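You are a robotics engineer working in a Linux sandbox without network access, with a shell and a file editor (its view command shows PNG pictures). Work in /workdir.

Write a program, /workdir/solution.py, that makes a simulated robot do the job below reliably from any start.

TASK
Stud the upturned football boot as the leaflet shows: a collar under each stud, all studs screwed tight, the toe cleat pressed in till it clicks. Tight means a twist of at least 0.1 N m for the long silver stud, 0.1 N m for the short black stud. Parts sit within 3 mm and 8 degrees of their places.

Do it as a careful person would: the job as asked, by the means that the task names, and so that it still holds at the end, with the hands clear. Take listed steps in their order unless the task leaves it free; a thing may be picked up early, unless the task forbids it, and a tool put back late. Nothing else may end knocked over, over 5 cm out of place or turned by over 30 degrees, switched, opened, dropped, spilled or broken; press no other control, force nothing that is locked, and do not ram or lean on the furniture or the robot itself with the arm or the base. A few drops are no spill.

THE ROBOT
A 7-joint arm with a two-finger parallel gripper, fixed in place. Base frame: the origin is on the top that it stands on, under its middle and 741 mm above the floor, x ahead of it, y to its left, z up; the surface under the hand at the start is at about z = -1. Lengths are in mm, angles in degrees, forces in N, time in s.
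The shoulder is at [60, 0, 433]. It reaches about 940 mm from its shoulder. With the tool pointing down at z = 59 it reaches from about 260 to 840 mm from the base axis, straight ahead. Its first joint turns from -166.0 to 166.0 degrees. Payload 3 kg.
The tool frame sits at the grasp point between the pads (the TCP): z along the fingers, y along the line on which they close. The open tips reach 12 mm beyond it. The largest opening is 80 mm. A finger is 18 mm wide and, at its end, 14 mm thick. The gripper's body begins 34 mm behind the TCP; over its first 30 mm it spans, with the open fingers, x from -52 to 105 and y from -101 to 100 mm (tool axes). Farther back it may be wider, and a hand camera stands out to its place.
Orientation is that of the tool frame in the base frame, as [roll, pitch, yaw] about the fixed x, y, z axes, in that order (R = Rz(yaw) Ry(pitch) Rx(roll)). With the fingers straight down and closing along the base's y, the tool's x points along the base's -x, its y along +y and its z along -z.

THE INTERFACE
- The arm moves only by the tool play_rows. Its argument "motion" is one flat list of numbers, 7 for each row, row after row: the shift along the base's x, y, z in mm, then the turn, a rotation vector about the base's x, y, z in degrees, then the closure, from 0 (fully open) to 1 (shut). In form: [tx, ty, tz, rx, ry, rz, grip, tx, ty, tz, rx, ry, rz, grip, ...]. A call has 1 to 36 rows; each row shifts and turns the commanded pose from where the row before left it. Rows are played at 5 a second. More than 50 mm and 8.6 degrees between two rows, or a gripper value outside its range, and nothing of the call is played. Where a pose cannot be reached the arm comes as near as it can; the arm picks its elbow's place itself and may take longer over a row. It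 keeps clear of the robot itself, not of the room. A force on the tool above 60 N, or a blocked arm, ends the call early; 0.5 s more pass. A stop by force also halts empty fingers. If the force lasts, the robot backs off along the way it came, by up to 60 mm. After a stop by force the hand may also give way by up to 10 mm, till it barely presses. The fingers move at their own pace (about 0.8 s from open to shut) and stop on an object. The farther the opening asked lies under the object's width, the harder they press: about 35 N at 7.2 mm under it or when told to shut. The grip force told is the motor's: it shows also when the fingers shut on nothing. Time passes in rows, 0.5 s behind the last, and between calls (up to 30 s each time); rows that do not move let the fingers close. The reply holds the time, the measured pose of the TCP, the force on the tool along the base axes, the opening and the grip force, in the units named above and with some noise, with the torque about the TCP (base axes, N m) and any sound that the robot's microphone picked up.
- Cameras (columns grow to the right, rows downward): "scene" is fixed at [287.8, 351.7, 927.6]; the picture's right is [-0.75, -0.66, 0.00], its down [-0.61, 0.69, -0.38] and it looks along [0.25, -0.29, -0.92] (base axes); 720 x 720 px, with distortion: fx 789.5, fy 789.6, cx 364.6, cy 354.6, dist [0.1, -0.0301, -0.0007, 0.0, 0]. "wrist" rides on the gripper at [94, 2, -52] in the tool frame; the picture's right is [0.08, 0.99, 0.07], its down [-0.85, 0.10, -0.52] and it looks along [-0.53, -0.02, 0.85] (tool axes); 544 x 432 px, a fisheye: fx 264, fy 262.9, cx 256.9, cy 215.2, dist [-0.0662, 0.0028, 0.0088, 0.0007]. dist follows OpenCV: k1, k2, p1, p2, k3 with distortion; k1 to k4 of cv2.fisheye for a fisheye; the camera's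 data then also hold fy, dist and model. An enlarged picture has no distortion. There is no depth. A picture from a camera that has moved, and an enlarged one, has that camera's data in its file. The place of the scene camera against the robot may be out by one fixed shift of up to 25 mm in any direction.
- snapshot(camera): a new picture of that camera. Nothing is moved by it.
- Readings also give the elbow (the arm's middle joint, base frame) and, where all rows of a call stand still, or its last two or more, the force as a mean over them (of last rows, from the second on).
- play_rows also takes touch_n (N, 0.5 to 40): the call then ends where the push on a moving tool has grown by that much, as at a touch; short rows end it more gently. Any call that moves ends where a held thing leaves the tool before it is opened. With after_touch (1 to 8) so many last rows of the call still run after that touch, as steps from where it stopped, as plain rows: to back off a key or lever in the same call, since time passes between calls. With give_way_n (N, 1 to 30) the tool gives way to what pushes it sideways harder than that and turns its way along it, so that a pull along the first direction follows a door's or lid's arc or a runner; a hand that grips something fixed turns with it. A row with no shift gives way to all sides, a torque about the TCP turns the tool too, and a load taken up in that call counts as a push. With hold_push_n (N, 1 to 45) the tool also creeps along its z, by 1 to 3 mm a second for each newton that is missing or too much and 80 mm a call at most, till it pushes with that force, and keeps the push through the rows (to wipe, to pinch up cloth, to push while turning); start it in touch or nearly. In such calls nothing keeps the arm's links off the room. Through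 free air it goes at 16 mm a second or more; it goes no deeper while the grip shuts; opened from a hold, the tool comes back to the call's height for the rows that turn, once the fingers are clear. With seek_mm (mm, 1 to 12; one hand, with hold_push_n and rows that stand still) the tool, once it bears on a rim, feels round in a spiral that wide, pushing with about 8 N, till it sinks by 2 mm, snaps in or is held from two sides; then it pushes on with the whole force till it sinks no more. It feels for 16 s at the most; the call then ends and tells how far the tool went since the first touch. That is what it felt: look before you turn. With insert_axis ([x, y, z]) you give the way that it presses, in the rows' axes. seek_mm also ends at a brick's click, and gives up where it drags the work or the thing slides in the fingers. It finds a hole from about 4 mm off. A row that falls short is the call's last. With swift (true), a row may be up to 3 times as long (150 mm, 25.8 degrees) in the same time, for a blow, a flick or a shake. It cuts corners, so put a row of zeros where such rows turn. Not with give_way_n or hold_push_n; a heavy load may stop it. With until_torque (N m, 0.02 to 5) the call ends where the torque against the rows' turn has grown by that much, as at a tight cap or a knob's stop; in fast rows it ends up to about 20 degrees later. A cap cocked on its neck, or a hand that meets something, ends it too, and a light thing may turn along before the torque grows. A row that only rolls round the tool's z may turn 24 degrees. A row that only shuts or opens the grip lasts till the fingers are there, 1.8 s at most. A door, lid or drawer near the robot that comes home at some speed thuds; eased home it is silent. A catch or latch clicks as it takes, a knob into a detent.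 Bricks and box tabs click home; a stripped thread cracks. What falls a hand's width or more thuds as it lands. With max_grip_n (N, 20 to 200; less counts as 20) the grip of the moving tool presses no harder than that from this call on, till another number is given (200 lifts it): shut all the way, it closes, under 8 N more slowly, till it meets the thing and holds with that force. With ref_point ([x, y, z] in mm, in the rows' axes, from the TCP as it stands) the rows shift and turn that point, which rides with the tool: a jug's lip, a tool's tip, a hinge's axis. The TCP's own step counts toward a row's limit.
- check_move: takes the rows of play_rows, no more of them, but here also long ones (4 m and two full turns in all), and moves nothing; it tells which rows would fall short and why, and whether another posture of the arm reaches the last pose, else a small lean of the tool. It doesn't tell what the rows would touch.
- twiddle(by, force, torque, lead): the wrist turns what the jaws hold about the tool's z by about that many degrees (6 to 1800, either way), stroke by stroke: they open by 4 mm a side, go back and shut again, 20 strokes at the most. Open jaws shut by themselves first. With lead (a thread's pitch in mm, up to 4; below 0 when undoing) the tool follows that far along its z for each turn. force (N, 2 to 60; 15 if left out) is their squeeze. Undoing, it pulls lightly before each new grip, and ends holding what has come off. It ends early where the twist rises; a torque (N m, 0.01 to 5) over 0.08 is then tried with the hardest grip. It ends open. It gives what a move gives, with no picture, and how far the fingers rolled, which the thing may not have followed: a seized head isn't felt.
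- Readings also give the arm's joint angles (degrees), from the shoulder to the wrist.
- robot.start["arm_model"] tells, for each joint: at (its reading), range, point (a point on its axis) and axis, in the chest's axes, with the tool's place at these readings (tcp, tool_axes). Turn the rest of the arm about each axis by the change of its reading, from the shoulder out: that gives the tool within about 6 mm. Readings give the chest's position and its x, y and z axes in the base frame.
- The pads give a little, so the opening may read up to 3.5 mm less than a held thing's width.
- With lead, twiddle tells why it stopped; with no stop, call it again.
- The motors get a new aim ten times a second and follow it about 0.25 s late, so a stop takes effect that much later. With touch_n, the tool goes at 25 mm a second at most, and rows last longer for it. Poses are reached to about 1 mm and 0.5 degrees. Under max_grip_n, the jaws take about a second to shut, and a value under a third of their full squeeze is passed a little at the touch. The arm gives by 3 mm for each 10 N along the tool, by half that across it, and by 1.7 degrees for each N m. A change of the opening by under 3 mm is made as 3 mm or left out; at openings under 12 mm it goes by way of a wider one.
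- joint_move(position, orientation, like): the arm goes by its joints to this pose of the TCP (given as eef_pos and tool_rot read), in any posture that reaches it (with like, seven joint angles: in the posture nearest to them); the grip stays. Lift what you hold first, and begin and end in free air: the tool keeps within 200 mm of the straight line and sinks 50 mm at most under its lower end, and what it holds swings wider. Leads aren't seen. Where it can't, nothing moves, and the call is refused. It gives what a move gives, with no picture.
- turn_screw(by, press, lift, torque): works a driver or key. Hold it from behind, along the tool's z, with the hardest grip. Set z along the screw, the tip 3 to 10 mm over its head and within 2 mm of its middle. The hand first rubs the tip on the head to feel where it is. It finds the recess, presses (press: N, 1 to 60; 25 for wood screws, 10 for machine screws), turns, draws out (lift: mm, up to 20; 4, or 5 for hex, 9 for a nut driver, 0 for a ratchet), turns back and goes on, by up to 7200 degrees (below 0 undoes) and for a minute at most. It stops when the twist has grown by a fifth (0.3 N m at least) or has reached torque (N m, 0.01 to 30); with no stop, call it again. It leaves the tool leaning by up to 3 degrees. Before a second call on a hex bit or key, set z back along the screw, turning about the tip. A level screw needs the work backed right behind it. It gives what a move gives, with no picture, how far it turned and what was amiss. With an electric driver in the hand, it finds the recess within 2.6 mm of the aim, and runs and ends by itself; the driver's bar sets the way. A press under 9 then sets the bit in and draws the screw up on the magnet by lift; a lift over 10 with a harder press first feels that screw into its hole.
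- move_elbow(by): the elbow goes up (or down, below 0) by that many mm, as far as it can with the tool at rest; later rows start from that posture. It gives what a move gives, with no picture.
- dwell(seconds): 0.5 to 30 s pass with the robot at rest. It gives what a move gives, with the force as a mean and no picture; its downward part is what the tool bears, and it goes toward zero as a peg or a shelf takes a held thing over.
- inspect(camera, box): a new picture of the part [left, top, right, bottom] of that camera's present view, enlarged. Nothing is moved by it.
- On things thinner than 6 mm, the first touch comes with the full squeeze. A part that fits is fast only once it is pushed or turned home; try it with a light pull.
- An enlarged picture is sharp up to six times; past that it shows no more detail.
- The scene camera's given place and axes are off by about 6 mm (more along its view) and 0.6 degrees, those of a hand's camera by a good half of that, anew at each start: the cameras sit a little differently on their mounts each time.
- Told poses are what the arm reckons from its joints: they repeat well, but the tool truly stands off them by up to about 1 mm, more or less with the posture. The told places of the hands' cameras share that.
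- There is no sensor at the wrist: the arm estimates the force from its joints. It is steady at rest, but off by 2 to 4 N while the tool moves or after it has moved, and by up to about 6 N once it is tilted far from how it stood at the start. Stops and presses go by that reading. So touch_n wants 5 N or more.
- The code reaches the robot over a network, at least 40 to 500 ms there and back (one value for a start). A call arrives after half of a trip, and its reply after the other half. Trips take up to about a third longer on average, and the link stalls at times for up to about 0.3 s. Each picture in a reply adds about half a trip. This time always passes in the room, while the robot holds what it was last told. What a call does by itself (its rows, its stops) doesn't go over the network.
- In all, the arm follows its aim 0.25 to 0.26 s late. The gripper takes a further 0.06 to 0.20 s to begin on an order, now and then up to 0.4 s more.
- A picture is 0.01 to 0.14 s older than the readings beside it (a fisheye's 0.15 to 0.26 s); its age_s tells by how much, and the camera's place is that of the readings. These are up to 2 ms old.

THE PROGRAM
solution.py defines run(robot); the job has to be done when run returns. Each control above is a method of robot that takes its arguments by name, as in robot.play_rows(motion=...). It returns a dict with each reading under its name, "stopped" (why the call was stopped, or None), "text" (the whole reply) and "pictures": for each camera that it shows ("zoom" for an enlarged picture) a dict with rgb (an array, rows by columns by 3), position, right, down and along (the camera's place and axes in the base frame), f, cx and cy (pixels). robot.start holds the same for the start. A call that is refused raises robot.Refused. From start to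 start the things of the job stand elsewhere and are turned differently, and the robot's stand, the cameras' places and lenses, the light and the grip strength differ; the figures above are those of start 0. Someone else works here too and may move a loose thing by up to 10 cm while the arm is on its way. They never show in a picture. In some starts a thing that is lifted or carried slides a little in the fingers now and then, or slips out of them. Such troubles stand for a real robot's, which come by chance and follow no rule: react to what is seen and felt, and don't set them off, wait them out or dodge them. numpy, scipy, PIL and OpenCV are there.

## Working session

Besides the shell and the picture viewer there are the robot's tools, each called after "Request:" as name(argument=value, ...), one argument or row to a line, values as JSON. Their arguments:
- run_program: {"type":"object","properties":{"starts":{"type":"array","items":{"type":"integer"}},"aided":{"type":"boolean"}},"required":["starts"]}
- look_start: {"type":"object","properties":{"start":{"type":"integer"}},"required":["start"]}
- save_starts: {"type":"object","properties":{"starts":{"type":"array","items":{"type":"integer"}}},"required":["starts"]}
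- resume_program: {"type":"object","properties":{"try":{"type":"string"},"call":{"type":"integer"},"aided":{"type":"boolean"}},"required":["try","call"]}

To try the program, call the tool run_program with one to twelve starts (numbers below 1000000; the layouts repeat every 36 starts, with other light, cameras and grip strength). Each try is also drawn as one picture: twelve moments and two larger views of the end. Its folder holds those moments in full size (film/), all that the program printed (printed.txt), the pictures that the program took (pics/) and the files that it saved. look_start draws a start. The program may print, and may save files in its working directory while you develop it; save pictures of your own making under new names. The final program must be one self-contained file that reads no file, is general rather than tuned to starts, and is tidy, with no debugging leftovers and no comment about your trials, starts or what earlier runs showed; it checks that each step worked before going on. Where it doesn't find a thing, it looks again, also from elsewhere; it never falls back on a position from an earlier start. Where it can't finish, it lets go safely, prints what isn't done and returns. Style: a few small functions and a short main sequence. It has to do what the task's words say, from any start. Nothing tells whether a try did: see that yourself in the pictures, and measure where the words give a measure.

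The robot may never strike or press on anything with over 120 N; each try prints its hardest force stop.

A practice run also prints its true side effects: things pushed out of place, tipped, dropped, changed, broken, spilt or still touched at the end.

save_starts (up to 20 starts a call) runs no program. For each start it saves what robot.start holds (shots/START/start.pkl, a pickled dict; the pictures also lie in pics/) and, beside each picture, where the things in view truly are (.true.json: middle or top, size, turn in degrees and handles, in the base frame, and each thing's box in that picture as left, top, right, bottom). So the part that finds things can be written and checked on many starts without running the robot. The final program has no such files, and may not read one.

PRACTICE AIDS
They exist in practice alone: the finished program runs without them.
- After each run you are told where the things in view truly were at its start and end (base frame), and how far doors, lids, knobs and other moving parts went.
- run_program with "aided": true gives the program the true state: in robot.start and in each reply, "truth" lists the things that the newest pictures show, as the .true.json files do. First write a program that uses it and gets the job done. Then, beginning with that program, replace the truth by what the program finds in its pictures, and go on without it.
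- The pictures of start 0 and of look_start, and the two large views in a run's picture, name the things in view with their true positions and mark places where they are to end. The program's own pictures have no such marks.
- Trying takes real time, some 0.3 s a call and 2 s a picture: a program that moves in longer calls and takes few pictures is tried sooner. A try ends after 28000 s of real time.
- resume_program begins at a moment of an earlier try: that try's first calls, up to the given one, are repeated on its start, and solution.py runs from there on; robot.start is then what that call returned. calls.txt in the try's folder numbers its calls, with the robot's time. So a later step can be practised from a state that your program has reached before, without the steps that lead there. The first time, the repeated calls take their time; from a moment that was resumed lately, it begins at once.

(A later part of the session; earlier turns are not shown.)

```bash
cd /workdir && cat src/25_arm.py src/30_find.py
```

```text
# ---------------------------------------------------------------- the arm

SHOULDER, LIMBS = np.array([60.0, 0.0, 433.0]), np.array([327, 393])
TIP, HOVER, START_TURN, TORQUE = 12.0, 30.0, 45, 0.2


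def tool_axes(heading, pitch=0.0):
    """Fingers down, the camera toward `heading`; a positive pitch raises the camera."""
    return turn(0, 0, heading) @ turn(0, -pitch, 0) @ np.diag([1, -1, -1])


def attitude(hand):
    """Heading and pitch."""
    return bearing(hand.R[:, 1]) + 90, bearing([-hand.R[2, 2], hand.R[2, 0]])


def hand_at(p, R):
    return Thing("hand", np.asarray(p, float), R, 1.0)


def shifted(thing, shift):
    return replace(thing, p=thing.p + shift)


def raised(thing, height):
    return shifted(thing, height * UP)


def motion_between(a, b):
    """The shift and the turn that lead from one pose to another."""
    return np.r_[b.p - a.p, Rotation.from_matrix(b.R @ a.R.T).as_rotvec(True)]


def to_polar(hand):
    """Azimuth, radius, height, two angles of lean, and the last joint's spin from the middle of its range."""
    azimuth = bearing(hand.p - SHOULDER)
    R = turn(0, 0, -azimuth) @ hand.R
    lean = unit(np.cross(R[:, 2], UP)) * (180 - hand.tilt)
    spin = wrap(225 - bearing(turn(*-lean) @ R[:, 0]))
    return np.array([azimuth, np.hypot(*(hand.p - SHOULDER)[:2]), hand.p[2], *lean[:2], spin])


def from_polar(azimuth, radius, z, lean_x, lean_y, spin):
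    about = turn(0, 0, azimuth)
    return hand_at(SHOULDER * [1, 1, 0] + about @ [radius, 0, z], about @ turn(lean_x, lean_y, 0) @ tool_axes(225 - spin))


def wrist(hand):
    flange = hand.world([0, 0, -207])
    return flange + hand.R[:, :2] @ unit(hand.local(SHOULDER)[:2]) * 88


def posture(hand):
    """About the joint angles for a pose, with the elbow straight up."""
    azimuth, _, _, _, lean, spin = to_polar(hand)
    reach = wrist(hand) - SHOULDER
    far, rise = np.linalg.norm(reach), np.degrees(np.arcsin(unit(reach)[2]))
    a, b = np.degrees(np.arccos(np.clip((far ** 2 + LIMBS ** 2 - LIMBS[::-1] ** 2) / (2 * far * LIMBS), -1, 1)))
    return np.array([azimuth, 75.4 - rise - a, 0, a + b + 26.7, 0, 77.9 + rise - b + lean, spin - 45])


def route(start, goal, height):
    """Poses up to a height, across and down again; near the base the hand keeps off and leans out."""
    corners = np.array([to_polar(hand) for hand in (start, start, goal, goal)])
    corners[1:3, 2] = max(height, start.p[2], goal.p[2])
    poses = []
    for a, b in zip(corners, corners[1:]):
        count = int(np.linalg.norm((b - a) / [3, 35, 35, 5, 5, 7]) + 1.9)
        for q, p in zip(np.linspace(a, b, count), np.linspace(from_polar(*a).p, from_polar(*b).p, count) - SHOULDER):
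            q[:2] = bearing(p), max(np.hypot(*p[:2]), min(q[1], 330))
            while posture(from_polar(*q))[3] > 167 and q[4] < 40:
                q[4] += 2
            poses.append(from_polar(*q))
    return poses + [goal]


class Arm:
    def __init__(self, robot):
        self.robot, self.reply = robot, robot.start
        self.aim, self.gap = self.hand, self.opening
        view = View.of(robot.start["pictures"]["wrist"])
        self.lens = replace(view, pos=self.hand.local(view.pos), axes=self.hand.R.T @ view.axes)
        self.mount, self.skin = np.zeros(6), body_skin(self.lens)
        self.load, self.span, self.failed, self.sounds = None, 0.0, [], ""

    @property
    def hand(self):
        return hand_at(self.reply["eef_pos"], Rotation.from_euler("xyz", self.reply["tool_rot"], True).as_matrix())

    @property
    def opening(self):
        return self.reply["opening"]

    @property
    def held(self):
        return replace(self.load, p=self.hand.world(self.load.p), R=self.hand.R @ self.load.R)

    def holds(self, part):
        self.load = replace(part, p=self.hand.local(part.p), R=self.hand.R.T @ part.R)

    def bringing(self, point, R):
        """The hand, with axes R, that brings the held part to a point."""
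        return hand_at(point - R @ self.load.p, R)

    @contextlib.contextmanager
    def attempt(self, hand):
        """Remember a pose as one to avoid if what is done there fails."""
        try:
            yield
        except Trouble:
            self.failed.append(hand)
            raise

    def play(self, steps, **options):
        """Play shifts and turns; tells whether they were stopped."""
        for i in range(0, len(steps), 36):
            self.reply = self.robot.play_rows(motion=self.rows(steps[i:i + 36]), **options)
            self.sounds += self.reply["text"].partition("heard:")[2].partition("\n")[0]
            if "out of reach" in self.reply["text"]:
                self.aim = self.hand
                raise Trouble("a pose is out of reach")
            if self.reply["stopped"]:
                self.aim = self.hand
                return True
        return False

    def rows(self, steps):
        return [float(x) for step in steps for x in (*step, max(0, 1 - self.gap / 80))]

    def follow(self, poses, step=45, rest=0, **options):
        steps = []
        for pose in poses:
            move = motion_between(self.aim, pose)
            count = int(max(np.linalg.norm(move[:3]) / step, np.linalg.norm(move[3:]) / 8.4)) + 1
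            steps += [move / count] * count
            self.aim = pose
        stopped = self.play(steps + [np.zeros(6)] * rest, **options)
        drift = 0.3 * motion_between(self.aim, self.hand)
        self.aim = hand_at(self.aim.p + drift[:3], turn(*drift[3:]) @ self.aim.R)
        return stopped

    def reaches(self, goal, *further):
        """Whether the joints allow the way to a pose and on from there; only leaning ones are in doubt."""
        poses = [self.aim, *route(self.aim, goal, 230)[::-4][::-1], *further]
        steps = list(map(motion_between, poses, poses[1:]))
        return goal.tilt > 172 or "would fall short" not in self.robot.check_move(motion=self.rows(steps))

    def go(self, goal, height, **descent):
        poses = route(self.aim, goal, height)
        summit = max(range(len(poses)), key=lambda i: (round(poses[i].p[2]), i))
        if self.follow(poses[:summit]) or self.square_elbow() or self.follow(poses[summit:], rest=2, **descent):
            raise Trouble("the hand is stopped on its way")

    def square_elbow(self):
        """Undo the slow twist that the shoulder joints take on against each other."""
        if abs(self.reply["joint angles"][2]) > 35 and abs(to_polar(self.aim)[3]) < 8:
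            self.follow([raised(self.aim, max(0, 250 - self.aim.p[2]))])
            with contextlib.suppress(self.robot.Refused):
                self.reply = self.robot.joint_move(
                    position=self.aim.p.tolist(), like=posture(self.aim).tolist(),
                    orientation=Rotation.from_matrix(self.aim.R).as_euler("xyz", True).tolist())

    def touch_down(self, hand, step=1):
        """Go straight down toward a pose; tells whether something was met."""
        met = self.follow([hand], step=step, touch_n=6)
        if met and np.hypot(*(self.hand.p - hand.p)[:2]) < 2:
            self.aim = raised(hand, self.hand.p[2] - hand.p[2])
        return met

    def lower(self, hand, beyond=0):
        """Feel the way down to a pose, or a little beyond it, slowly at the end; gives the height over it."""
        if not self.touch_down(raised(hand, 4), 3.5):
            self.touch_down(raised(hand, -beyond))
        return self.hand.p[2] - hand.p[2]

    def lift(self, height):
        self.follow([raised(self.aim, height)], step=12, rest=2)

    def jaws(self, gap, force=20):
        self.gap = gap
        self.play([np.zeros(6)] * 2, max_grip_n=force)

    def twiddle(self, by, torque):
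        """Turn what stands between the jaws; tells whether it has come tight."""
        self.reply = self.robot.twiddle(by=by, lead=0.8, force=30, torque=torque)
        self.aim = self.hand
        return "rose to the torque" in self.reply["text"]

    def look(self, point=None, half=30):
        """The wrist camera's picture, or an enlarged one of `half` mm to each side of a point."""
        if point is None:
            return remount(View.of(self.robot.snapshot(camera="wrist")["pictures"]["wrist"]), self.mount)
        size = np.array(self.lens.rgb.shape[1::-1])
        spot = self.hand.local(point)
        reach = np.clip(self.lens.focal[0] * np.arctan(half / np.linalg.norm(spot - self.lens.pos)), 40, 170)
        middle = np.clip(self.lens.project(spot), reach, size - reach)
        reply = self.robot.inspect(camera="wrist", box=[int(x) for x in (*(middle - reach), *(middle + reach))])
        return remount(View.of(reply["pictures"]["zoom"]), self.mount)


def remount(view, change):
    return replace(view, pos=view.pos + view.axes @ change[:3], axes=view.axes @ turn(*change[3:]))


# ---------------------------------------------------------------- finding the boot

def spot_boot(view):
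    """Search a whole picture for the sole."""
    middle = np.array([400.0, 0, -TABLE])
    patch = view.patch(middle, 560, 3, from_above=True)
    field = patch.edge_field(1.2, 0.1)
    boot = best(slide(patch, field, Thing("boot", middle, turn(0, 0, yaw), scale))
                for yaw, scale in grid(range(0, 360, 4), (0.91, 0.96, 1.01, 1.06, 1.11)))
    return best(refine(view, replace(boot, p=view.at_height(boot.p, -TABLE * scale), scale=scale),
                       freedom([5, 5, 0], [0, 0, 3]), 1.2) for scale in np.arange(0.88, 1.13, 0.015))


def find_boot(arm):
    for azimuth in (None, 10, 55, -35, 90, -80):
        if azimuth is not None:
            arm.go(from_polar(azimuth, 470, 420, 0, 0, 45), 420)
        boot = spot_boot(arm.look())
        if boot.score > 0.52:
            return boot
    raise Trouble("the boot is nowhere to be seen")


def track_boot(view, boot, reach, turns=(0,)):
    boot = match(view, [replace(boot, R=turn(0, 0, yaw) @ boot.R) for yaw in turns], reach, 2)[0]
    return refine(view, boot, freedom([3, 3, 0], [0, 0, 2]), 0.8)


def adjust(boot, sightings, height_doubt):
    """Solve for the camera's mount and the boot's pose and scale from sightings of the landmarks."""
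    def changed(x):
        return replace(boot, p=boot.p + x[6:9], R=turn(0, 0, x[9]) @ boot.R, scale=boot.scale + x[10] / 100)

    def misses(x):
        marks = landmarks(changed(x))
        miss = np.ravel([(remount(view, x[:6]).project(marks[i].p) - uv) / view.focal
                         * np.linalg.norm(marks[i].p - view.pos) / 0.2 for view, i, uv in sightings])
        return np.r_[miss / (1 + miss ** 2) ** 0.25, x / [4, 4, 5, 0.5, 0.5, 0.5, 30, 30, height_doubt, 10, 3]]

    x = least_squares(misses, np.zeros(11)).x
    return x[:6], changed(x)


def above(point, lean=0, spin=45):
    return from_polar(bearing(point - SHOULDER), np.hypot(*(point - SHOULDER)[:2]), point[2], 0, lean, spin)


def feel_sole(arm, boot):
    arm.gap = 16
    arm.go(above(boot.world(WAIST) + 25 * UP), boot.p[2] + 50)
    if not arm.touch_down(raised(arm.aim, -25), 0.8):
        raise Trouble("the sole is not where it seemed to be")
    return arm.hand.p[2] - TIP


def calibrate(arm, guess):
    """View the sole from many sides and touch it, to learn how the camera sits and just where the boot stands."""
    boot, sightings = guess, []
    for x, height, lean, spin in [(0, 190, 0, 45), (0, 130, 0, -45), (60, 50, 0, -135), (60, 50, 0, -45),
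                                  (-70, 50, 0, -45), (0, 90, 25, 45), (0, 100, -15, 45), (-70, 50, 0, 135),
                                  (60, 50, 0, 135), (60, 50, 0, 45)]:
        arm.go(above(boot.world([x, -10, height]), lean, spin), 0 if sightings else 340)
        view = arm.look(boot.world([x, 0, 0]), 75 if x else 160)
        for i, mark in enumerate(landmarks(boot if x else track_boot(view, boot, 30))):
            mark = refine(view, match(view, [mark], 6, 0.35)[0], freedom([1, 1, 0], [0, 0, 0]), 0.2)
            if mark.score > 0.45 and np.abs(view.project(mark.p) / len(view.rgb) - 0.5).max() < 0.45:
                sightings.append((remount(view, -arm.mount), i, view.project(mark.p)))
        arm.mount, boot = adjust(guess, sightings, 10)
    note('calib', len(sightings), arm.mount, boot)
    if len(sightings) < 20:
        raise Trouble("the inserts cannot be made out")
    arm.mount, boot = adjust(raised(boot, feel_sole(arm, boot) - boot.p[2]), sightings, 0.02)
    note('calib', len(sightings), arm.mount, boot)
    return boot
```

```bash
cd /workdir && cat src/40_bench.py src/50_room.py
```

```text
# ---------------------------------------------------------------- the bench and its loose parts

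ROBOT_FOOT = [grid((-170, 152), (-120, 220), (0, 100)), lathe((95, 100), (85, 520), sides=12, x=SHOULDER[0])]
LEAFLET = np.array([(x, y, z) for x in (-210, 210) for y, z in ((0, 0), (0, 3), (151, 265), (193, 0))])
WALL = grid((-1500, 1500), (170, 900), (0, 1500))
TINTS = {"blue collar": (-0.2, 0.5, -0.4), "orange collar": (0.72, -0.6, -0.5), "black stud": (0.1, -0.05, -0.9),
         "silver stud": (0.12, -0.05, -0.2), "cleat": (0, 0, 0.1)}


@dataclass
class Bench:
    """What is known of the things on the table."""
    boot: Thing
    board: Thing
    leaflet: Thing
    white: np.ndarray
    home: np.ndarray
    loose: tuple = ()
    done: int = 0
    surveys: int = 0
    board_follows: bool = False

    def on_boot(self):
        return landmarks(self.boot)[:6] + [seat(self.boot, *step) for step in STEPS[:self.done]]

    def forget(self, point):
        self.loose = [part for part in self.loose if np.linalg.norm(part.middle - point) > 12]

    def enter(self, part):
        self.forget(part.middle)
        self.loose.append(part)

    def carries(self, part):
        return self.board.local(part.middle)[2] > BOARD

    def boot_has_room(self):
        """Whether the stand is on the board and clear of loose parts, and the board clear of the leaflet."""
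        return (all(outside(self.floors()[4][0], part.p) > 14 for part in self.loose)
                and abs(self.board.local(self.boot.p)[1]) < 65
                and self.leaflet.local(self.board.world(TRAYS[0] * [0.75, 1, 1]))[:, 1].max() < -2)

    def floors(self):
        """Solids that a part may lie on, from the table up, each with the height of its top."""
        solids = [self.board.world(grid((-2000, 2000), (-2000, 2000), (2 * TABLE, TABLE))),
                  *map(self.board.world, TRAYS), self.boot.world(grid((-136, 136), (-65, 65), (BOARD, PLATE))),
                  self.boot.world(np.r_[SOLE, SOLE + PLATE * UP])]
        return [(planes_of(solid), solid[:, 2].max()) for solid in solids]

    def furniture(self):
        solids = [*ROBOT_FOOT, self.leaflet.world(LEAFLET), self.leaflet.world(WALL)]
        return [planes for planes, _ in self.floors()] + list(map(planes_of, solids))

    def obstacles(self, apart_from):
        parts = [part for part in (*self.loose, *self.on_boot()) if np.hypot(*(part.middle - apart_from)[:2]) > 11]
        return self.furniture() + [np.c_[FACETS, -(part.world(SHAPES[part.kind].corners) @ FACETS.T).max(0)]
                                   for part in parts]


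FACETS = np.r_[ring(1, 0, 12), [UP]]
CORE = ring(8, 4, 12)


def ground(floors, points):
    """The height of the highest floor under each point."""
    return np.max([np.where(outside(planes, points * [1, 1, 0] + (top - 1) * UP) < 0, top, -np.inf)
                   for planes, top in floors], axis=0)


def stances(kind, at_slot):
    """The ways in which a part may lie or lean; only a slot holds a stud or the cleat upright."""
    if "collar" in kind:
        ways = [(0, 0), (180, 0), *grid((25, 52, 128), range(0, 360, 30))]
    else:
        ways = [*grid((58, 90), range(0, 360, 15)),
                *grid([0 if at_slot else 180], range(0, 60 if "stud" in kind else 180, 15))]
    return [turn(0, 0, yaw) @ turn(*tilt * axis) for tilt, yaw in ways for axis in np.eye(3)[:1 + (kind == "cleat")]]


def rolled(part):
    """A stud turned about its axis in all the ways that look different."""
    return [replace(part, R=part.R @ turn(0, 0, roll)) for roll in range(0, 60 if "stud" in part.kind else 1, 15)]


def foot(part, whole=False):
    """The height of a part's lowest point; shank and pins count only for the whole."""
    corners = SHAPES[part.kind].corners
    return part.world(corners[whole | (corners[:, 2] >= 0)])[:, 2].min()


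def rest_on(view, part, level, whole=False):
    """Move a part along the line of sight until it rests on a level."""
    middle = view.at_height(part.middle, part.middle[2] + level - foot(part, whole))
    return replace(part, p=part.p + middle - part.middle)


def below(level):
    return [np.array([[0, 0, 1, -level]])]


def examine(view, bench, kind, spot, reach):
    """The best fit of a part of this kind that rests near a spot."""
    floors, scale = bench.floors(), bench.boot.scale
    mm = np.linalg.norm(spot - view.pos) / 1000
    at_slot = np.linalg.norm(bench.board.local(spot) - SLOTS, axis=1).min() < 14
    fits = []
    for level in set(ground(floors, spot + ring(12, 0, 8))):
        guesses = [rest_on(view, Thing(kind, spot - 4 * R[:, 2], R, scale), level) for R in stances(kind, at_slot)]
        guesses = sum(map(rolled, match(view, guesses, reach, 0.25 + mm, below(level))[:16]), [])
        for part in match(view, guesses, reach, 0.25 + mm, below(level))[:6]:
            lean = 0 if part.tilt % 179 < 2 else 6
            part = rest_on(view, refine(view, part, freedom([2, 2, 0], [lean, lean, 8]), mm, below(level)), level)
            afloat = abs(ground(floors, part.middle + ring(4, 0, 8)) - level).min() > 1
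            sunk = distance([planes for planes, top in floors if top > level] or below(level), part.world(CORE)) < -1
            taken = any(np.linalg.norm(part.middle - other.middle) < 14 for other in bench.on_boot()[6:])
            fits.append(replace(part, score=part.score - 0.005 * lean - 0.3 * (afloat or sunk or taken)))
    return best(fits)


def tint(rgb, white):
    """Redness, blueness and lightness against a reference colour."""
    return np.log((rgb + 10.0) / (white + 10.0)) @ np.array([[1, 0, 0], [-1, -1, 0.4], [0, 1, 0]])


def blobs(view, middle):
    """Spots of about a part's size that stand out in hue or lightness, each with its colour."""
    rgb = view.patch(middle, 200, 1, from_above=True).rgb
    difference = np.nan_to_num(tint(rgb, cv2.medianBlur(np.nan_to_num(rgb).astype(np.uint8), 45)))
    contrast = np.linalg.norm(difference, axis=2)
    strength = ndimage.gaussian_filter(contrast, 5) - ndimage.gaussian_filter(contrast, 12)
    peaks = (strength == ndimage.maximum_filter(strength, 11)) & (strength > 0.018)
    for v, u in np.argwhere(peaks & ndimage.minimum_filter(rgb[..., 0] >= 0, 21, mode="constant")):
        near = np.s_[v - 8:v + 9, u - 8:u + 9]
        yield middle + [u - 200, 200 - v, 0], np.median(rgb[near][contrast[near] >= np.median(contrast[near])], axis=0)


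def parts_in(view, bench, middle):
    """The loose parts that a picture shows round a point."""
    floors, furniture = bench.floors(), bench.furniture()
    for point, rgb in blobs(view, middle):
        spots = np.array([view.at_height(point, top + 5) for _, top in floors])
        spot = spots[ground(floors, spots) > spots[:, 2] - 6][-1]
        if (any(hidden_by(planes, spot[None] + 8 * UP, view.pos)[0] for planes in furniture)
                or any(np.linalg.norm(spot - part.p) < 16 for part in bench.on_boot())):
            continue
        kinds = [kind for kind in TINTS if np.linalg.norm(tint(rgb, bench.white) - TINTS[kind]) < 0.42]
        if kinds:
            yield best(examine(view, bench, kind, spot, 8) for kind in kinds)


def find_board(view, board):
    turned = [replace(board, R=turn(0, 0, yaw) @ board.R) for yaw in range(-10, 11, 2)]
    return refine(view, match(view, turned, 80, 2.5)[0], freedom([3, 3, 0], [0, 0, 1]), 1.2)


def find_leaflet(view, board):
    guesses = [Thing("leaflet", board.world([0, 0, TABLE]) + board.R @ [x, y, 0], turn(0, 0, yaw) @ board.R, 1.0)
               for x, y, yaw in grid(range(-120, 121, 6), range(135, 220, 5), range(-8, 9, 2))]
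    patch = view.patch(board.world([0, 200, TABLE]), 420, 3)
    field = patch.edge_field(1.2, 0.1)
    leaflet = max(guesses, key=lambda guess: agreement(field, *guess.edges(patch)[1:]))
    return refine(view, leaflet, freedom([3, 3, 0], [0, 0, 1]), 1.0)


def find_bench(arm, boot):
    arm.go(lookout(boot.world([30, 130, BOARD])), 330)
    view = arm.look()
    board = find_board(view, replace(boot, kind="board"))
    white = np.median(sample(view.rgb, view.project(boot.world(SOLE * 0.5))[None])[0], axis=0)
    return Bench(boot, board, find_leaflet(view, board), white, boot.p)


def relocate_boot(arm, bench):
    for height, spin, reach in (130, 45, 40), (220, -45, 120), (220, 135, 160):
        travel(arm, bench, above(bench.boot.p + height * UP, 0, spin))
        seen = track_boot(arm.look(), bench.boot, reach, range(-reach // 3, reach // 3, 3))
        note('relocate', seen, bench.boot.local(seen.p))
        if seen.score > 0.5:
            view = arm.look(seen.p, 160)
            bench.boot = refine(view, seen, freedom([3, 3, 0], [0, 0, 2]), 0.5)
            note('  fine', bench.boot)
            return view
    raise Trouble("the boot is nowhere to be seen")


def relocate_board(arm, bench):
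    """Find the board anew; the parts that lie on it have gone along with it."""
    travel(arm, bench, lookout(bench.boot.world([30, 130, BOARD])))
    old, new = bench.board, find_board(arm.look(), replace(bench.board, p=bench.boot.p))
    note('board', new, old.local(new.p))
    if new.score > 0.35 and np.abs(new.world(TRAYS[0]) - old.world(TRAYS[0])).max() > 4:
        bench.board, bench.board_follows = new, np.linalg.norm(new.p - old.p) > 10
        bench.loose = [replace(part, p=new.world(old.local(part.p)), R=new.R @ old.R.T @ part.R)
                       if bench.carries(part) else part for part in bench.loose]


def lookout(point, spin=45):
    """A pose from which the camera looks steeply down on a point."""
    radius = np.hypot(*(point - SHOULDER)[:2])
    lean = np.interp(radius, [550, 720], [25, 0]) * (spin == 45)
    return from_polar(bearing(point - SHOULDER), np.clip(radius + 2 * lean, 330, 780), 330, 0, lean, spin)


def survey(arm, bench):
    """Look over the table, first where the parts are laid out, until all that are still needed are seen."""
    needed = collections.Counter(kind for kind, _ in STEPS[bench.done:])
    seen, spin = [], (45, 45, 135, -45)[bench.surveys % 4]
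    bench.surveys += 1
    for i, (x, y) in enumerate([(30, 130), (210, 0), (-230, 100), (-280, -40), (0, -140), (300, -180), (330, 100),
                                (-450, 100), (-450, -180), (-150, -330), (150, -330), (480, -40)]):
        spot = bench.board.world([x, y, BOARD])
        travel(arm, bench, lookout(spot, spin))
        seen += [part for part in parts_in(arm.look(spot, 175), bench, spot) if part.score > 0.45]
        bench.loose = []
        for part in sorted(seen, key=lambda part: part.score):
            bench.enter(part)
        if i >= 3 and not needed - collections.Counter(part.kind for part in bench.loose):
            break
    note('survey', *(f"{p.kind} {p.score:.2f} t{p.tilt:.0f} {p.middle.round()};" for p in bench.loose)); keep('bench%d' % arm.robot.n, dict(bench.__dict__, mount=arm.mount))


# ---------------------------------------------------------------- room for the hand

def wires(corners, step):
    """Points along all the lines between some corners."""
    return np.vstack([np.linspace(a, b, int(np.linalg.norm(b - a) / step) + 2)
                      for a, b in itertools.combinations(corners, 2)])


FINGER = np.array([(x, y, z) for x in (-9, 9) for y, z in ((0, TIP), (14, TIP), (0, -34), (28, -34))])
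FINGER_SKIN = wires(FINGER, 5)
PALM = [np.r_[grid((-22, 22), (-102, 102), [-34]), grid((-32, 32), (-102, 102), (-55, -103))],
        grid((-52, -30), (-16, 16), (-75, -34)), grid((-25, 25), (-95, 0), (-158, -103))]


def both_fingers(points, gap):
    return [(points + [0, gap / 2, 0]) * [1, side, 1] for side in (1, -1)]


def body_skin(lens):
    """Points on the gripper's body and camera, and on the camera's line of sight to the fingers."""
    camera = lens.pos + grid((-17, 17), (-14, 14), (-30, 0)) @ lens.axes.T
    return np.vstack([wires(corners, 10) for corners in (*PALM, camera, np.outer([0.3, 1], lens.pos))])


def distance(obstacles, points):
    return min(outside(planes, points).min() for planes in obstacles)


def body_room(arm, hand, obstacles):
    links = np.r_[hand.world(np.outer([-150, -200, -250], UP)), np.linspace(wrist(hand), SHOULDER, 12)[:3]]
    return min(distance(obstacles, hand.world(arm.skin)), distance(obstacles, links) - 65)


def finger_room(hand, gap, obstacles):
    return distance(obstacles, hand.world(both_fingers(FINGER_SKIN, gap)))


def in_reach(hand):
    return all(43 < q[3] < 171 and q[5] > -30 and abs(q[6] + 45) < 150 for q in map(posture, (hand, raised(hand, HOVER))))


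# ---------------------------------------------------------------- choosing a grasp

GRIPS = {"collar": (3.8, 22.6), "stud": (6.0, 16.0), "cleat": (8.0, 12.2)}
PITCHES, PLAY = range(-65, 91, 5), 8
PAD = grid(np.arange(-7, 7.1, 0.5), [0], np.arange(3, TIP, 0.1))


def family(part):
    return part.kind.split()[-1]


def width(part):
    """How wide a part is where the jaws take it; a cleat on its side is taken by its ends."""
    return part.scale * (25.2 if part.kind == "cleat" and abs(part.R[2, 1]) > 0.3 else GRIPS[family(part)][1])


def slant(part, hand):
    """The pitch that the hand needs to hold this part upright."""
    axis = part.R[:, 2] @ hand.R
    return bearing([-axis[2], axis[0]])


def fit_to_place(part, hand):
    return -28 < slant(part, hand) < 48


def hand_on(part, R, level):
    """The hand, with axes R, whose pads take a part most surely, and how slight that hold is."""
    contact = part.world((GRIPS[family(part)][0] - 2 * (part.tilt > 80)) * UP)
    corners = contact + (np.array([[[-9, 0, TIP]], [[9, 0, TIP]]]) - PAD) @ R.T
    free = corners[..., 2] - level
    if fit_to_place(part, hand_at(contact, R)):
        free = np.minimum(free, part.local(corners)[..., 2])
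    slight = 1 / (TIP - PAD[:, 2]) + 2 / (9 - abs(PAD[:, 0])) + 100 * np.maximum(0.8 - free.min(0), 0)
    return hand_at(contact - R @ PAD[slight.argmin()], R), slight.min()


def grasp_headings(part, bench):
    """Headings at which the jaws may close on a part, each with a cost."""
    if part.kind == "cleat" and abs(part.R[2, 1]) < 0.3:
        return [(bearing(part.R[:, 1]) + side, 0) for side in (90, -90)]
    if 8 < part.tilt < 172:
        return [(bearing(part.R[:, 2]) + side + off, abs(off) / 20) for side, off in grid((0, 180), (-8, 0, 8))]
    return [(bearing(bench.boot.R[:, 0]) + off, 0) for off in np.arange(0, 360, 7.5)]


def angle_between(a, b):
    return np.degrees(np.arccos(np.clip((np.sum(a.R * b.R) - 1) / 2, -1, 1)))


def reluctance(arm, hand):
    """A cost for turning the hand, for joints near their ends, and for poses like those that have failed."""
    failures = sum(np.linalg.norm(hand.p - other.p) < 15 and angle_between(hand, other) < 25 for other in arm.failed)
    q = posture(hand)
    strain = max(0, 60 - q[3]) / 15 + max(0, -10 - q[5]) / 50 + max(0, abs(q[6] + 45) - 100) / 100
    return np.interp(angle_between(hand, arm.aim), [4, 8, 180], [0, 0.3, 0.45]) + strain + 1.5 * failures


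def cheapest(arm, options, gap, obstacles):
    """The pose, among (cost, pose) options, that costs least once the room round it is counted in."""
    lowest, choice = np.inf, None
    for cost, hand in sorted(((cost + reluctance(arm, hand), hand) for cost, hand in options), key=lambda o: o[0]):
        if cost < lowest and in_reach(hand) and finger_room(hand, gap, obstacles) > 0.3:
            room = body_room(arm, hand, obstacles)
            cost += max(0, 15 - room) / 15 + 0.4 * (finger_room(hand, gap + 6, obstacles) < 0.3)
            if room > 4 and cost < lowest and arm.reaches(hand):
                lowest, choice = cost, hand
    return choice


def grasps(bench, part):
    """Hand poses that take a part, each with a cost; the dearest are those that call for a second grasp."""
    for (heading, cost), pitch in itertools.product(grasp_headings(part, bench), PITCHES):
        if part.tilt > 8 or -30 < pitch < 60:
            hand, slight = hand_on(part, tool_axes(heading, pitch), foot(part))
            askew = abs(wrap(slant(part, hand) - 10))
            if not fit_to_place(part, hand):
                cost += 3 + np.interp(askew, [80, 125, 135], [0, 1.5, 5]) * (family(part) == "collar")
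            yield cost + slight + askew / 300 + abs(pitch) / 150, hand


def plan_grasp(arm, bench, part, options=None):
    """The best hand pose for taking a part, or None where there is no room."""
    return cheapest(arm, options or grasps(bench, part), width(part) + PLAY, bench.obstacles(part.middle))
```

```bash
cd /workdir && cat src/60_fetch.py src/70_fit.py src/80_main.py; cat dev/hook.py; cat mk.sh
```

```text
# ---------------------------------------------------------------- fetching a part

def travel(arm, bench, goal):
    """Go to a pose by the lowest clear route; where room is scarce, feel the way down."""
    furniture = bench.furniture()
    for height in range(195, 400, 30):
        if all(body_room(arm, hand, furniture[:-1]) > 20
               for hand in route(arm.aim, goal, height) if hand.p[2] > height - 1):
            break
    arm.go(goal, height, **({"touch_n": 9} if body_room(arm, goal, furniture) < 10 else {}))


def next_push(bench, goal):
    """Where the fingers stand beside the sole to push the boot toward a place, and how far; None if it is there."""
    for x, y, facing, most in (0, 43.5, 97, 60), (0, -42.4, -100, 30), (125, 0, 13, 45), (-125.5, 0, 180, 45):
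        edge = bench.boot.world([x, y, 0])
        way = unit(bench.boot.p - edge)
        hands = [hand_at(edge - 22 * way, tool_axes(bearing(bench.boot.R[:, 0]) + facing + side, pitch))
                 for pitch, side in grid((0, 15, -15), (0, 180))]
        if (goal - bench.boot.p) @ way > 7:
            return next(filter(in_reach, hands), None), way, min((goal - bench.boot.p) @ way, most)
    return None, None, 0


def slide_boot(arm, bench, goal):
    """Slide the boot's stand toward a place, pushing the edge of the sole with both fingers."""
    hand, way, far = next_push(bench, goal)
    arm.gap = 44
    travel(arm, bench, raised(hand, 45))
    if arm.lower(hand) > 5:
        raise Trouble("the fingers do not get down beside the sole")
    arm.follow([shifted(hand, (far + 13) * way)], step=3, touch_n=25)
    arm.follow([shifted(arm.aim, -8 * way)])
    bench.boot = shifted(bench.boot, far * way)
    relocate_boot(arm, bench)
    relocate_board(arm, bench)


def make_room(arm, bench, part):
    """Slide the boot a little way aside so that the hand gets at a part."""
    options = list(grasps(bench, part))
    places = bench.home + grid((-40, -20, 0, 15), (-70, -55, -42, -28, 0, 25, 42), [0]) @ bench.board.R.T
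    for place in sorted(places, key=lambda place: np.abs(bench.boot.local(place)) @ [2, 1, 0]):
        along = (place - bench.boot.p) * bench.board_follows
        moved = replace(bench, boot=replace(bench.boot, p=place), board=shifted(bench.board, along),
                        loose=[shifted(other, along * bench.carries(other)) for other in bench.loose])
        along *= bench.carries(part)
        if (next_push(bench, place)[0] and moved.boot_has_room()
                and plan_grasp(arm, moved, shifted(part, along), [(c, shifted(hand, along)) for c, hand in options])):
            note('make_room', bench.boot.local(place), bench.board_follows)
            return slide_boot(arm, bench, place)
    bench.forget(part.middle)
    raise Trouble(f"there is no room to take the {part.kind}")


def hovering(hand):
    """The pose over a grasp from which the camera sees the part."""
    heading, pitch = attitude(hand)
    return hand_at(hand.p + HOVER * UP, tool_axes(heading, pitch if pitch > -28 else 0))


def look_closely(arm, bench, part, reach=12):
    bench.forget(part.middle)
    view = arm.look(part.middle, 33 + reach)
    part = examine(view, bench, part.kind, part.middle, reach)
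    note('seen', part, bench.boot.local(part.middle)); show(arm, 'seen', view, [part], half=24)
    if part.score < (0.45 if family(part) == "collar" else 0.3):
        raise Trouble(f"the {part.kind} is not where it was")
    bench.enter(part)
    return part


def approach(arm, bench, part):
    """Come over a part and look at it closely; gives the part as seen and the hand that takes it, if any."""
    hand = plan_grasp(arm, bench, part)
    for _ in range(4):
        if hand is None:
            return part, None
        note('plan', part, 'heading', wrap(attitude(hand)[0] - bearing(bench.boot.R[:, 0])), 'pitch', attitude(hand)[1], 'slant', slant(part, hand), 'room', body_room(arm, hand, bench.obstacles(part.middle)))
        arm.gap = width(part) + PLAY
        with arm.attempt(hand):
            travel(arm, bench, hovering(hand))
            part = look_closely(arm, bench, part)
        planned, hand = hand, plan_grasp(arm, bench, part)
        if hand and angle_between(hand, planned) < 16 and np.linalg.norm(hand.p - planned.p) < 10:
            break
    return part, hand


def check_hold(arm):
    if not -5 < arm.opening - arm.span < 2:
        raise Trouble(f"the {arm.load.kind} is not held properly")


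def let_go(arm):
    """Open the jaws and draw back; gives the part as it was left."""
    part, arm.load = arm.held, None
    arm.jaws(arm.span + PLAY)
    arm.lift(HOVER)
    arm.aim = arm.hand
    return part


def take(arm, bench, part, hand):
    with arm.attempt(hand):
        if angle_between(hand, arm.aim) > 16:
            travel(arm, bench, raised(hand, HOVER))
        arm.follow([raised(hand, 22)])
        if arm.lower(hand) > 2.5:
            raise Trouble(f"the fingers do not get down round the {part.kind}")
        arm.jaws(0, 35 if part.kind == "cleat" else 20)
        arm.holds(part)
        arm.span = width(part)
        try:
            check_hold(arm)
        except Trouble:
            let_go(arm)
            raise
        bench.forget(part.middle)
        arm.lift(HOVER)
        check_hold(arm)


def layings(arm, bench):
    """Hand poses that lay the held part on the sole, each with a cost.

    A collar should come down the right way up; another part on its side, its head to the open side of the boot.
    """
    spot = bench.boot.world(WAIST)
    side = bearing(bench.boot.R[:, 0]) - 90 - 15 * np.sign(bench.boot.local(SHOULDER)[0])
    for heading, pitch in grid(range(0, 360, 15), PITCHES):
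        R = tool_axes(side + heading, pitch)
        part = replace(arm.load, R=R @ arm.load.R)
        part = shifted(part, spot - part.middle)
        hand = arm.bringing(part.p, R)
        lowest = min(foot(part, True), hand.world(FINGER)[:, 2].min() - 0.5)
        if family(part) == "collar":
            cost = np.interp(part.tilt, [0, 45, 55, 62, 120, 180], [0, 0.6, 1.5, 9, 9, 3])
        else:
            cost = abs(part.tilt - 90) / 60 + abs(wrap(bearing(part.R[:, 2]) - side)) / 30
        yield cost + abs(pitch) / 100, raised(hand, spot[2] - lowest)


def set_down(arm, bench):
    """Lay the held part on the sole, where the hand can come at it from the side, and see how it lies."""
    hand = cheapest(arm, layings(arm, bench), arm.span + PLAY, bench.obstacles(bench.boot.world(WAIST)))
    if hand is None:
        raise Trouble("there is no room on the sole")
    note('set_down', 'heading', wrap(attitude(hand)[0] - bearing(bench.boot.R[:, 0])), 'pitch', attitude(hand)[1], 'slant', slant(arm.held, arm.hand))
    arm.failed.append(hand)
    travel(arm, bench, raised(hand, 25))
    arm.lower(hand, 10)
    part = let_go(arm)
    travel(arm, bench, above(part.middle + 60 * UP))
    return look_closely(arm, bench, raised(part, bench.boot.p[2] + 6 - part.middle[2]), 22)


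def choose(arm, bench, kind):
    """The part of a kind to take next: one on the sole, or else a well-seen one that the hand gets at."""
    if not any(part.kind == kind for part in bench.loose):
        survey(arm, bench)
    parts = sorted((part for part in bench.loose if part.kind == kind), key=lambda part: -part.score)
    if not parts:
        raise Trouble(f"no {kind} is to be seen")
    parts = [part for part in parts if part.middle[2] > bench.boot.p[2]] or parts
    return next((part for part in parts if plan_grasp(arm, bench, part)), parts[0])


def fetch(arm, bench, kind):
    """Get a part of this kind into the fingers in such a way that it can be fitted."""
    for _ in range(7):
        part, hand = approach(arm, bench, choose(arm, bench, kind))
        if hand is None:
            make_room(arm, bench, part)
            continue
        take(arm, bench, part, hand)
        if fit_to_place(part, hand):
            return
        set_down(arm, bench)
    raise Trouble(f"no good hold on the {kind} is found")


# ---------------------------------------------------------------- fitting a part

def hand_screens(arm):
    return [planes_of(arm.hand.world(finger)) for finger in both_fingers(FINGER, arm.opening)]


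def plan_placing(arm, bench, place):
    """The heading at which to put the held part in its place."""
    pitch, obstacles = slant(arm.held, arm.hand), bench.obstacles(place.p)
    stand = bench.boot.world(WAIST) + (place.p[2] - foot(place, True)) * UP
    options = []
    first = bearing(place.R[:, 0]) + 90 * (abs(arm.load.R[1, 0]) > 0.7)
    for heading in first + np.arange(0, 360, 180 if place.kind == "cleat" else 15):
        swings = (0, START_TURN / 2, START_TURN) if family(place) == "stud" else [0]
        hands = [arm.bringing(stand, tool_axes(heading, max(0, pitch))),
                 *(arm.bringing(place.p, tool_axes(heading - swing, pitch)) for swing in swings)]
        faults = sum(not in_reach(hand) or body_room(arm, hand, obstacles) < 5
                     or finger_room(raised(hand, 2), arm.span + PLAY, obstacles) < 0.5 for hand in hands)
        options.append((10 * faults + reluctance(arm, hands[1]), heading, hands))
    for cost, heading, hands in sorted(options):
        if arm.reaches(hands[1], *hands):
            note('placing', wrap(heading - bearing(bench.boot.R[:, 0])), pitch, cost)
            return heading
    raise Trouble(f"the arm cannot bring the {place.kind} to its place")


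def locate(view, guess, reach, screens):
    """Find an upright thing near a guess, at the height of the guess."""
    fits = match(view, rolled(guess), reach, 0.3, screens)[:2]
    return best(refine(view, fit, freedom([1, 1, 0], [0, 0, 3]), 0.12, screens) for fit in [guess, *fits])


def gauge(arm, bench, R):
    """Touch the held part down on the sole, and see there just how it sits in the fingers."""
    spot = bench.boot.world(WAIST)
    hand = arm.bringing(spot - foot(replace(arm.load, p=np.zeros(3), R=R @ arm.load.R), True) * UP, R)
    travel(arm, bench, raised(hand, 22))
    check_hold(arm)
    if abs(arm.lower(hand, 8)) > 7:
        raise Trouble("the sole is not felt where it should be")
    arm.follow([], rest=2)
    view, held, screens = arm.look(arm.held.middle, 25), arm.held, hand_screens(arm)
    loose = freedom([2, 2, 0], [0.5, 3, 4], tool_axes(bearing(R[:, 0])))
    fits = []
    for lean in range(-30, 31, 6):
        guess = rest_on(view, replace(held, R=turn(*lean * R[:, 1]) @ held.R), spot[2], True)
        fit = refine(view, match(view, rolled(guess), 5, 0.3, screens)[0], loose, 0.15, screens)
        surprise = min(abs(slant(fit, hand) - slant(held, hand)), 99 if family(fit) == "stud" else fit.tilt)
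        fits.append(replace(rest_on(view, fit, spot[2], True), score=fit.score - surprise / 150))
    part = rest_on(view, refine(view, best(fits), loose / 2, 0.1, screens), spot[2], True)
    note('gauge', part, 'in hand', arm.hand.local(part.p), 'was', arm.load.p, 'slant', slant(part, arm.hand), slant(arm.held, arm.hand)); show(arm, 'held', view, [part], screens)
    if part.score < 0.35:
        raise Trouble(f"the {part.kind} cannot be made out in the fingers")
    arm.holds(part)


def sight(arm, bench, place, R):
    """Hover behind a place and find its exact middle."""
    kind = {"collar": "insert", "stud": "blue collar", "cleat": "holes"}[family(place)]
    mark = replace(raised(place, bench.boot.p[2] - place.p[2]), kind=kind)
    hover = arm.bringing(mark.p + 34 * R[:, 2] / R[2, 2], R)
    arm.follow([raised(arm.aim, 40), raised(hover, 10), raised(hover, 10), hover], step=25, rest=3)
    view, screens = arm.look((mark.middle + arm.held.middle) / 2, 42), hand_screens(arm)
    seen = locate(view, mark, 12, screens + [planes_of(arm.held.world(SHAPES[place.kind].corners))])
    held = locate(view, arm.held, 4, screens)
    slid = np.linalg.norm(np.cross(held.p - arm.held.p, unit(held.p - view.pos)))
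    note('sight', seen, bench.boot.R.T @ (seen.p - mark.p), 'slid', slid, held.score); show(arm, 'site', view, [seen, held], screens, half=30)
    if seen.score < 0.4 or slid > 1.2:
        raise Trouble(f"the {place.kind} and its place are not seen where they should be")
    bench.boot = shifted(bench.boot, seen.p - mark.p)
    return seen.p


def home_in(arm, hand, tolerance):
    """Ease down to a pose until the readings agree with it; the joints stick a little."""
    arm.follow([raised(hand, 3)], step=8)
    for height in (1, 0, 1, 0, 1, 0):
        arm.follow([raised(hand, height)])
        if np.hypot(*(arm.hand.p - hand.p)[:2]) < tolerance:
            break


def offer(arm, bench, place):
    """Lower the held part until it has entered its place."""
    heading = plan_placing(arm, bench, place)
    rim, sink, tolerance = {"collar": (INSERT, 3, 0.35), "stud": (15.5, 0, 0.6), "cleat": (PIN, 1, 0.35)}[family(place)]
    with arm.attempt(arm.bringing(place.p, tool_axes(heading, slant(arm.held, arm.hand)))):
        looking = tool_axes(heading, max(0, slant(arm.held, arm.hand)))
        gauge(arm, bench, looking)
        middle = sight(arm, bench, place, looking)
        R = tool_axes(heading, slant(arm.held, arm.hand))
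        arm.follow([arm.bringing(middle + 32 * UP, R)], step=20)
        for offset in (0, 0.8, -0.8):
            spot = middle + turn(0, 0, heading) @ [offset, 0, 0]
            home_in(arm, arm.bringing(spot + (rim * place.scale + 1.2) * UP, R), tolerance)
            check_hold(arm)
            before = (arm.held.p - middle) @ turn(0, 0, heading)
            arm.touch_down(arm.bringing(spot - 2 * UP, R))
            note('offer', place.kind, offset, 'before', before, 'after', (arm.held.p - middle) @ turn(0, 0, heading), 'sunk', rim * place.scale - (arm.held.p - middle)[2])
            check_hold(arm)
            if arm.held.p[2] - middle[2] < rim * place.scale - sink:
                return
        raise Trouble(f"the {place.kind} does not go in")


def height_over(arm, bench, place):
    """How far a part stands above its place, by a close look; a stud is measured from its collar."""
    view, screens = arm.look(place.middle, 32), hand_screens(arm)
    if family(place) == "stud":
        collar = replace(place, kind="blue collar", p=place.world(-COLLAR * UP))
        shift = locate(view, collar, 6, screens + [planes_of(place.world(SHAPES[place.kind].corners))]).p - collar.p
        place, bench.boot = shifted(place, shift), shifted(bench.boot, shift)
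        note('collar shift', shift)
    part = locate(view, place, 8, screens + below(place.p[2]))
    sight_line = part.middle - view.pos
    back = (place.middle - view.pos)[:2] @ sight_line[:2] / (sight_line[:2] @ sight_line[:2])
    miss = view.pos + back * sight_line - place.middle
    note('height_over', part, miss); show(arm, 'done', view, [part], screens + below(place.p[2]))
    return miss[2] if part.score > 0.3 and np.hypot(*miss[:2]) < 3 else np.inf


def drop_on(arm, bench, place):
    let_go(arm)
    if height_over(arm, bench, place) > 2:
        raise Trouble(f"the {place.kind} does not lie flat")


def screw_in(arm, bench, place):
    """Start the thread with a light push, then turn the stud stroke by stroke until it is tight."""
    arm.play([[0, 0, 0, 0, 0, -START_TURN / 9]] * 9, hold_push_n=4, insert_axis=[0, 0, -1],
             ref_point=(arm.held.p - arm.hand.p).tolist())
    let_go(arm)
    for spin in (0, 0, 0, 60, -60, 0):
        hand = above(place.p + (TIP + 3.2) * UP, 0, spin)
        arm.gap = arm.span + PLAY
        arm.go(raised(hand, 20), 0)
        arm.lower(hand)
        arm.jaws(0)
        if arm.opening < 8:
            break
        tight = arm.twiddle(950, TORQUE)
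        arm.gap = arm.span + PLAY
        arm.lift(HOVER)
        if tight and height_over(arm, bench, place) < 2:
            return
    raise Trouble(f"the {place.kind} does not come tight")


def press_in(arm, bench, place):
    """Push the cleat in, first in the fingers and then, till it has clicked, from above."""
    arm.sounds = ""
    arm.follow([], rest=4, hold_push_n=20, seek_mm=3, insert_axis=[0, 0, -1])
    note('pressed', arm.held.p - place.p)
    let_go(arm)
    for force in (25, 33, 40, 45, None):
        if height_over(arm, bench, place) < 1.5 and ("snap" in arm.sounds or "click" in arm.sounds):
            return
        if force:
            hand = hand_at(place.world(12 * UP) + TIP * UP, tool_axes(attitude(arm.aim)[0]))
            arm.gap = 0
            arm.follow([raised(hand, 20)], rest=4)
            arm.touch_down(raised(hand, -2))
            arm.follow([], rest=12, hold_push_n=force)
            arm.aim, arm.gap = arm.hand, arm.span + PLAY
            arm.lift(HOVER)
            arm.aim = arm.hand
    raise Trouble("the cleat does not click")


def fit_part(arm, bench, kind, site):
    if arm.load is None:
        fetch(arm, bench, kind)
    offer(arm, bench, seat(bench.boot, kind, site))
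    place = seat(bench.boot, kind, site)
    {"collar": drop_on, "stud": screw_in, "cleat": press_in}[family(place)](arm, bench, place)


# ---------------------------------------------------------------- the job

def recover(arm, bench, kind, regrasp):
    """After a failed try, see where the boot stands and what has become of the part."""
    if arm.load and arm.opening < 3:
        arm.load, bench.loose = None, []
    view = relocate_boot(arm, bench)
    if not arm.load:
        stray = best(examine(view, bench, kind, bench.boot.world(spot), 20)
                     for spot in grid(range(-100, 101, 50), (-20, 20), [5]))
        note('stray', stray)
        if stray.score > 0.38 and stray.middle[2] > bench.boot.p[2]:
            bench.enter(stray)
    if arm.load and regrasp:
        set_down(arm, bench)


def persist(arm, bench, kind, site):
    for attempt in range(7):
        try:
            note('=====', kind, site, attempt)
            if attempt:
                recover(arm, bench, kind, regrasp=attempt % 2 == 0)
            return fit_part(arm, bench, kind, site)
        except Trouble as trouble:
            note('TROUBLE', trouble)
            last = trouble
    raise last


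def clear_away(arm, bench):
    """Put down what is still held, slide the boot back if it is far from its place, and take the hand away."""
    with contextlib.suppress(Trouble):
        if arm.load and arm.opening > 3:
            set_down(arm, bench)
        for _ in range(3):
            if np.linalg.norm(bench.boot.p - bench.home) > 32 and next_push(bench, bench.home)[0]:
                slide_boot(arm, bench, bench.home)
    with contextlib.suppress(Trouble):
        travel(arm, bench, above(bench.boot.p + 200 * UP))


def run(robot):
    arm, bench = Arm(robot), None
    try:
        bench = find_bench(arm, calibrate(arm, find_boot(arm)))
        note(bench.board, bench.leaflet)
        for kind, site in STEPS:
            persist(arm, bench, kind, site)
            bench.done += 1
            keep('state%02d_%d' % (bench.done, arm.robot.n), dict(bench.__dict__, mount=arm.mount, aim=arm.aim, gap=arm.gap))
    except (Trouble, robot.Refused) as trouble:
        left = collections.Counter(kind for kind, _ in STEPS[bench.done if bench else 0:])
        print(f"Not fitted: {', '.join(f'{count} x {kind}' for kind, count in left.items())} ({trouble}).")
    if bench:
        clear_away(arm, bench)


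# ---- development hooks
import pickle, time, traceback
np.set_printoptions(precision=2, suppress=True, linewidth=200)
def _fmt(a):
    if isinstance(a, Thing): return f"<{a.kind} {np.round(a.p,2)} yaw {bearing(a.R[:,0]):.1f} tilt {a.tilt:.1f} s {a.scale:.4f} sc {a.score:.2f}>"
    if isinstance(a, float): return f"{a:.2f}"
    if isinstance(a, (list,tuple)): return '['+', '.join(_fmt(b) for b in a)+']'
    return str(a)
def note(*a):
    with open('log.txt','a') as f: print(*map(_fmt,a),file=f)
def keep(name,obj):
    def plain(o):
        if isinstance(o,(Thing,View)): return dict(o.__dict__)
        if isinstance(o,(list,tuple)): return [plain(x) for x in o]
        if isinstance(o,dict): return {k:plain(x) for k,x in o.items()}
        return o
    pickle.dump(plain(obj),open(name+'.pkl','wb'))
def show(arm,tag,view,things,screens=(),half=18,px=240):
    p=view.patch(things[0].middle,half,2*half/px); im=(255*(np.nan_to_num(p.rgb)/255)**(1/1.5)).astype('u1')[:px,:px,::-1].copy()
    for t in things:
        for u in t.edges(p,screens)[1]: cv2.circle(im,tuple(int(a) for a in (u*4).round()),3,(0,255,0),-1,cv2.LINE_AA,2)
    cv2.imwrite(f'f{arm.robot.n:04d}_{tag}.png',im); keep(f'f{arm.robot.n:04d}_{tag}',dict(view=replace(view,rgb=cv2.imencode('.jpg',view.rgb,[1,97])[1]),things=things,screens=list(screens),hand=arm.hand,load=arm.load))
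class Spy:
    def __init__(s,r): s.r=r; s.start=r.start; s.Refused=r.Refused; s.n=0; s.truth=None
    def __getattr__(s,name):
        def call(**k):
            s.n+=1; L=getattr(s.r,name)(**k)
            if L.get('truth'): s.truth=L['truth']
            extra=[l.split('; the commanded')[0] for l in L['text'].split('\n') if not l.startswith(('joints allow','time','eef','tool_rot','mean force','wrist_','opening','finger_f','joint an','elbow','chest'))]
            o={a:b for a,b in k.items() if a!='motion'}
            if 'eef_pos' in L: note(f"  #{s.n} {name[:4]}{len(k.get('motion',[]))//7}",o or '','t',L['time'],*[str(L[q]).replace(' ','') for q in('eef_pos','tool_rot')],'F',str(L['wrist_force']).replace(' ',''),'Tz',L['wrist_torque'][2],'o',L['opening'],'q',str([round(q) for q in L['joint angles']]).replace(' ',''),*extra)
            else: note(f"  #{s.n}",name,*(extra if name=='check_move' else []))
            return L
        return call
_run=run
def run(robot):
    t0=time.time()
    try: _run(Spy(robot))
    except Exception: note(traceback.format_exc()); raise
    finally: note('real',time.time()-t0,'cpu',time.process_time())
#!/bin/bash
cd /workdir; cat src/*.py $1 dev/hook.py > solution.py; python3 -m py_compile solution.py && wc -l solution.py
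```

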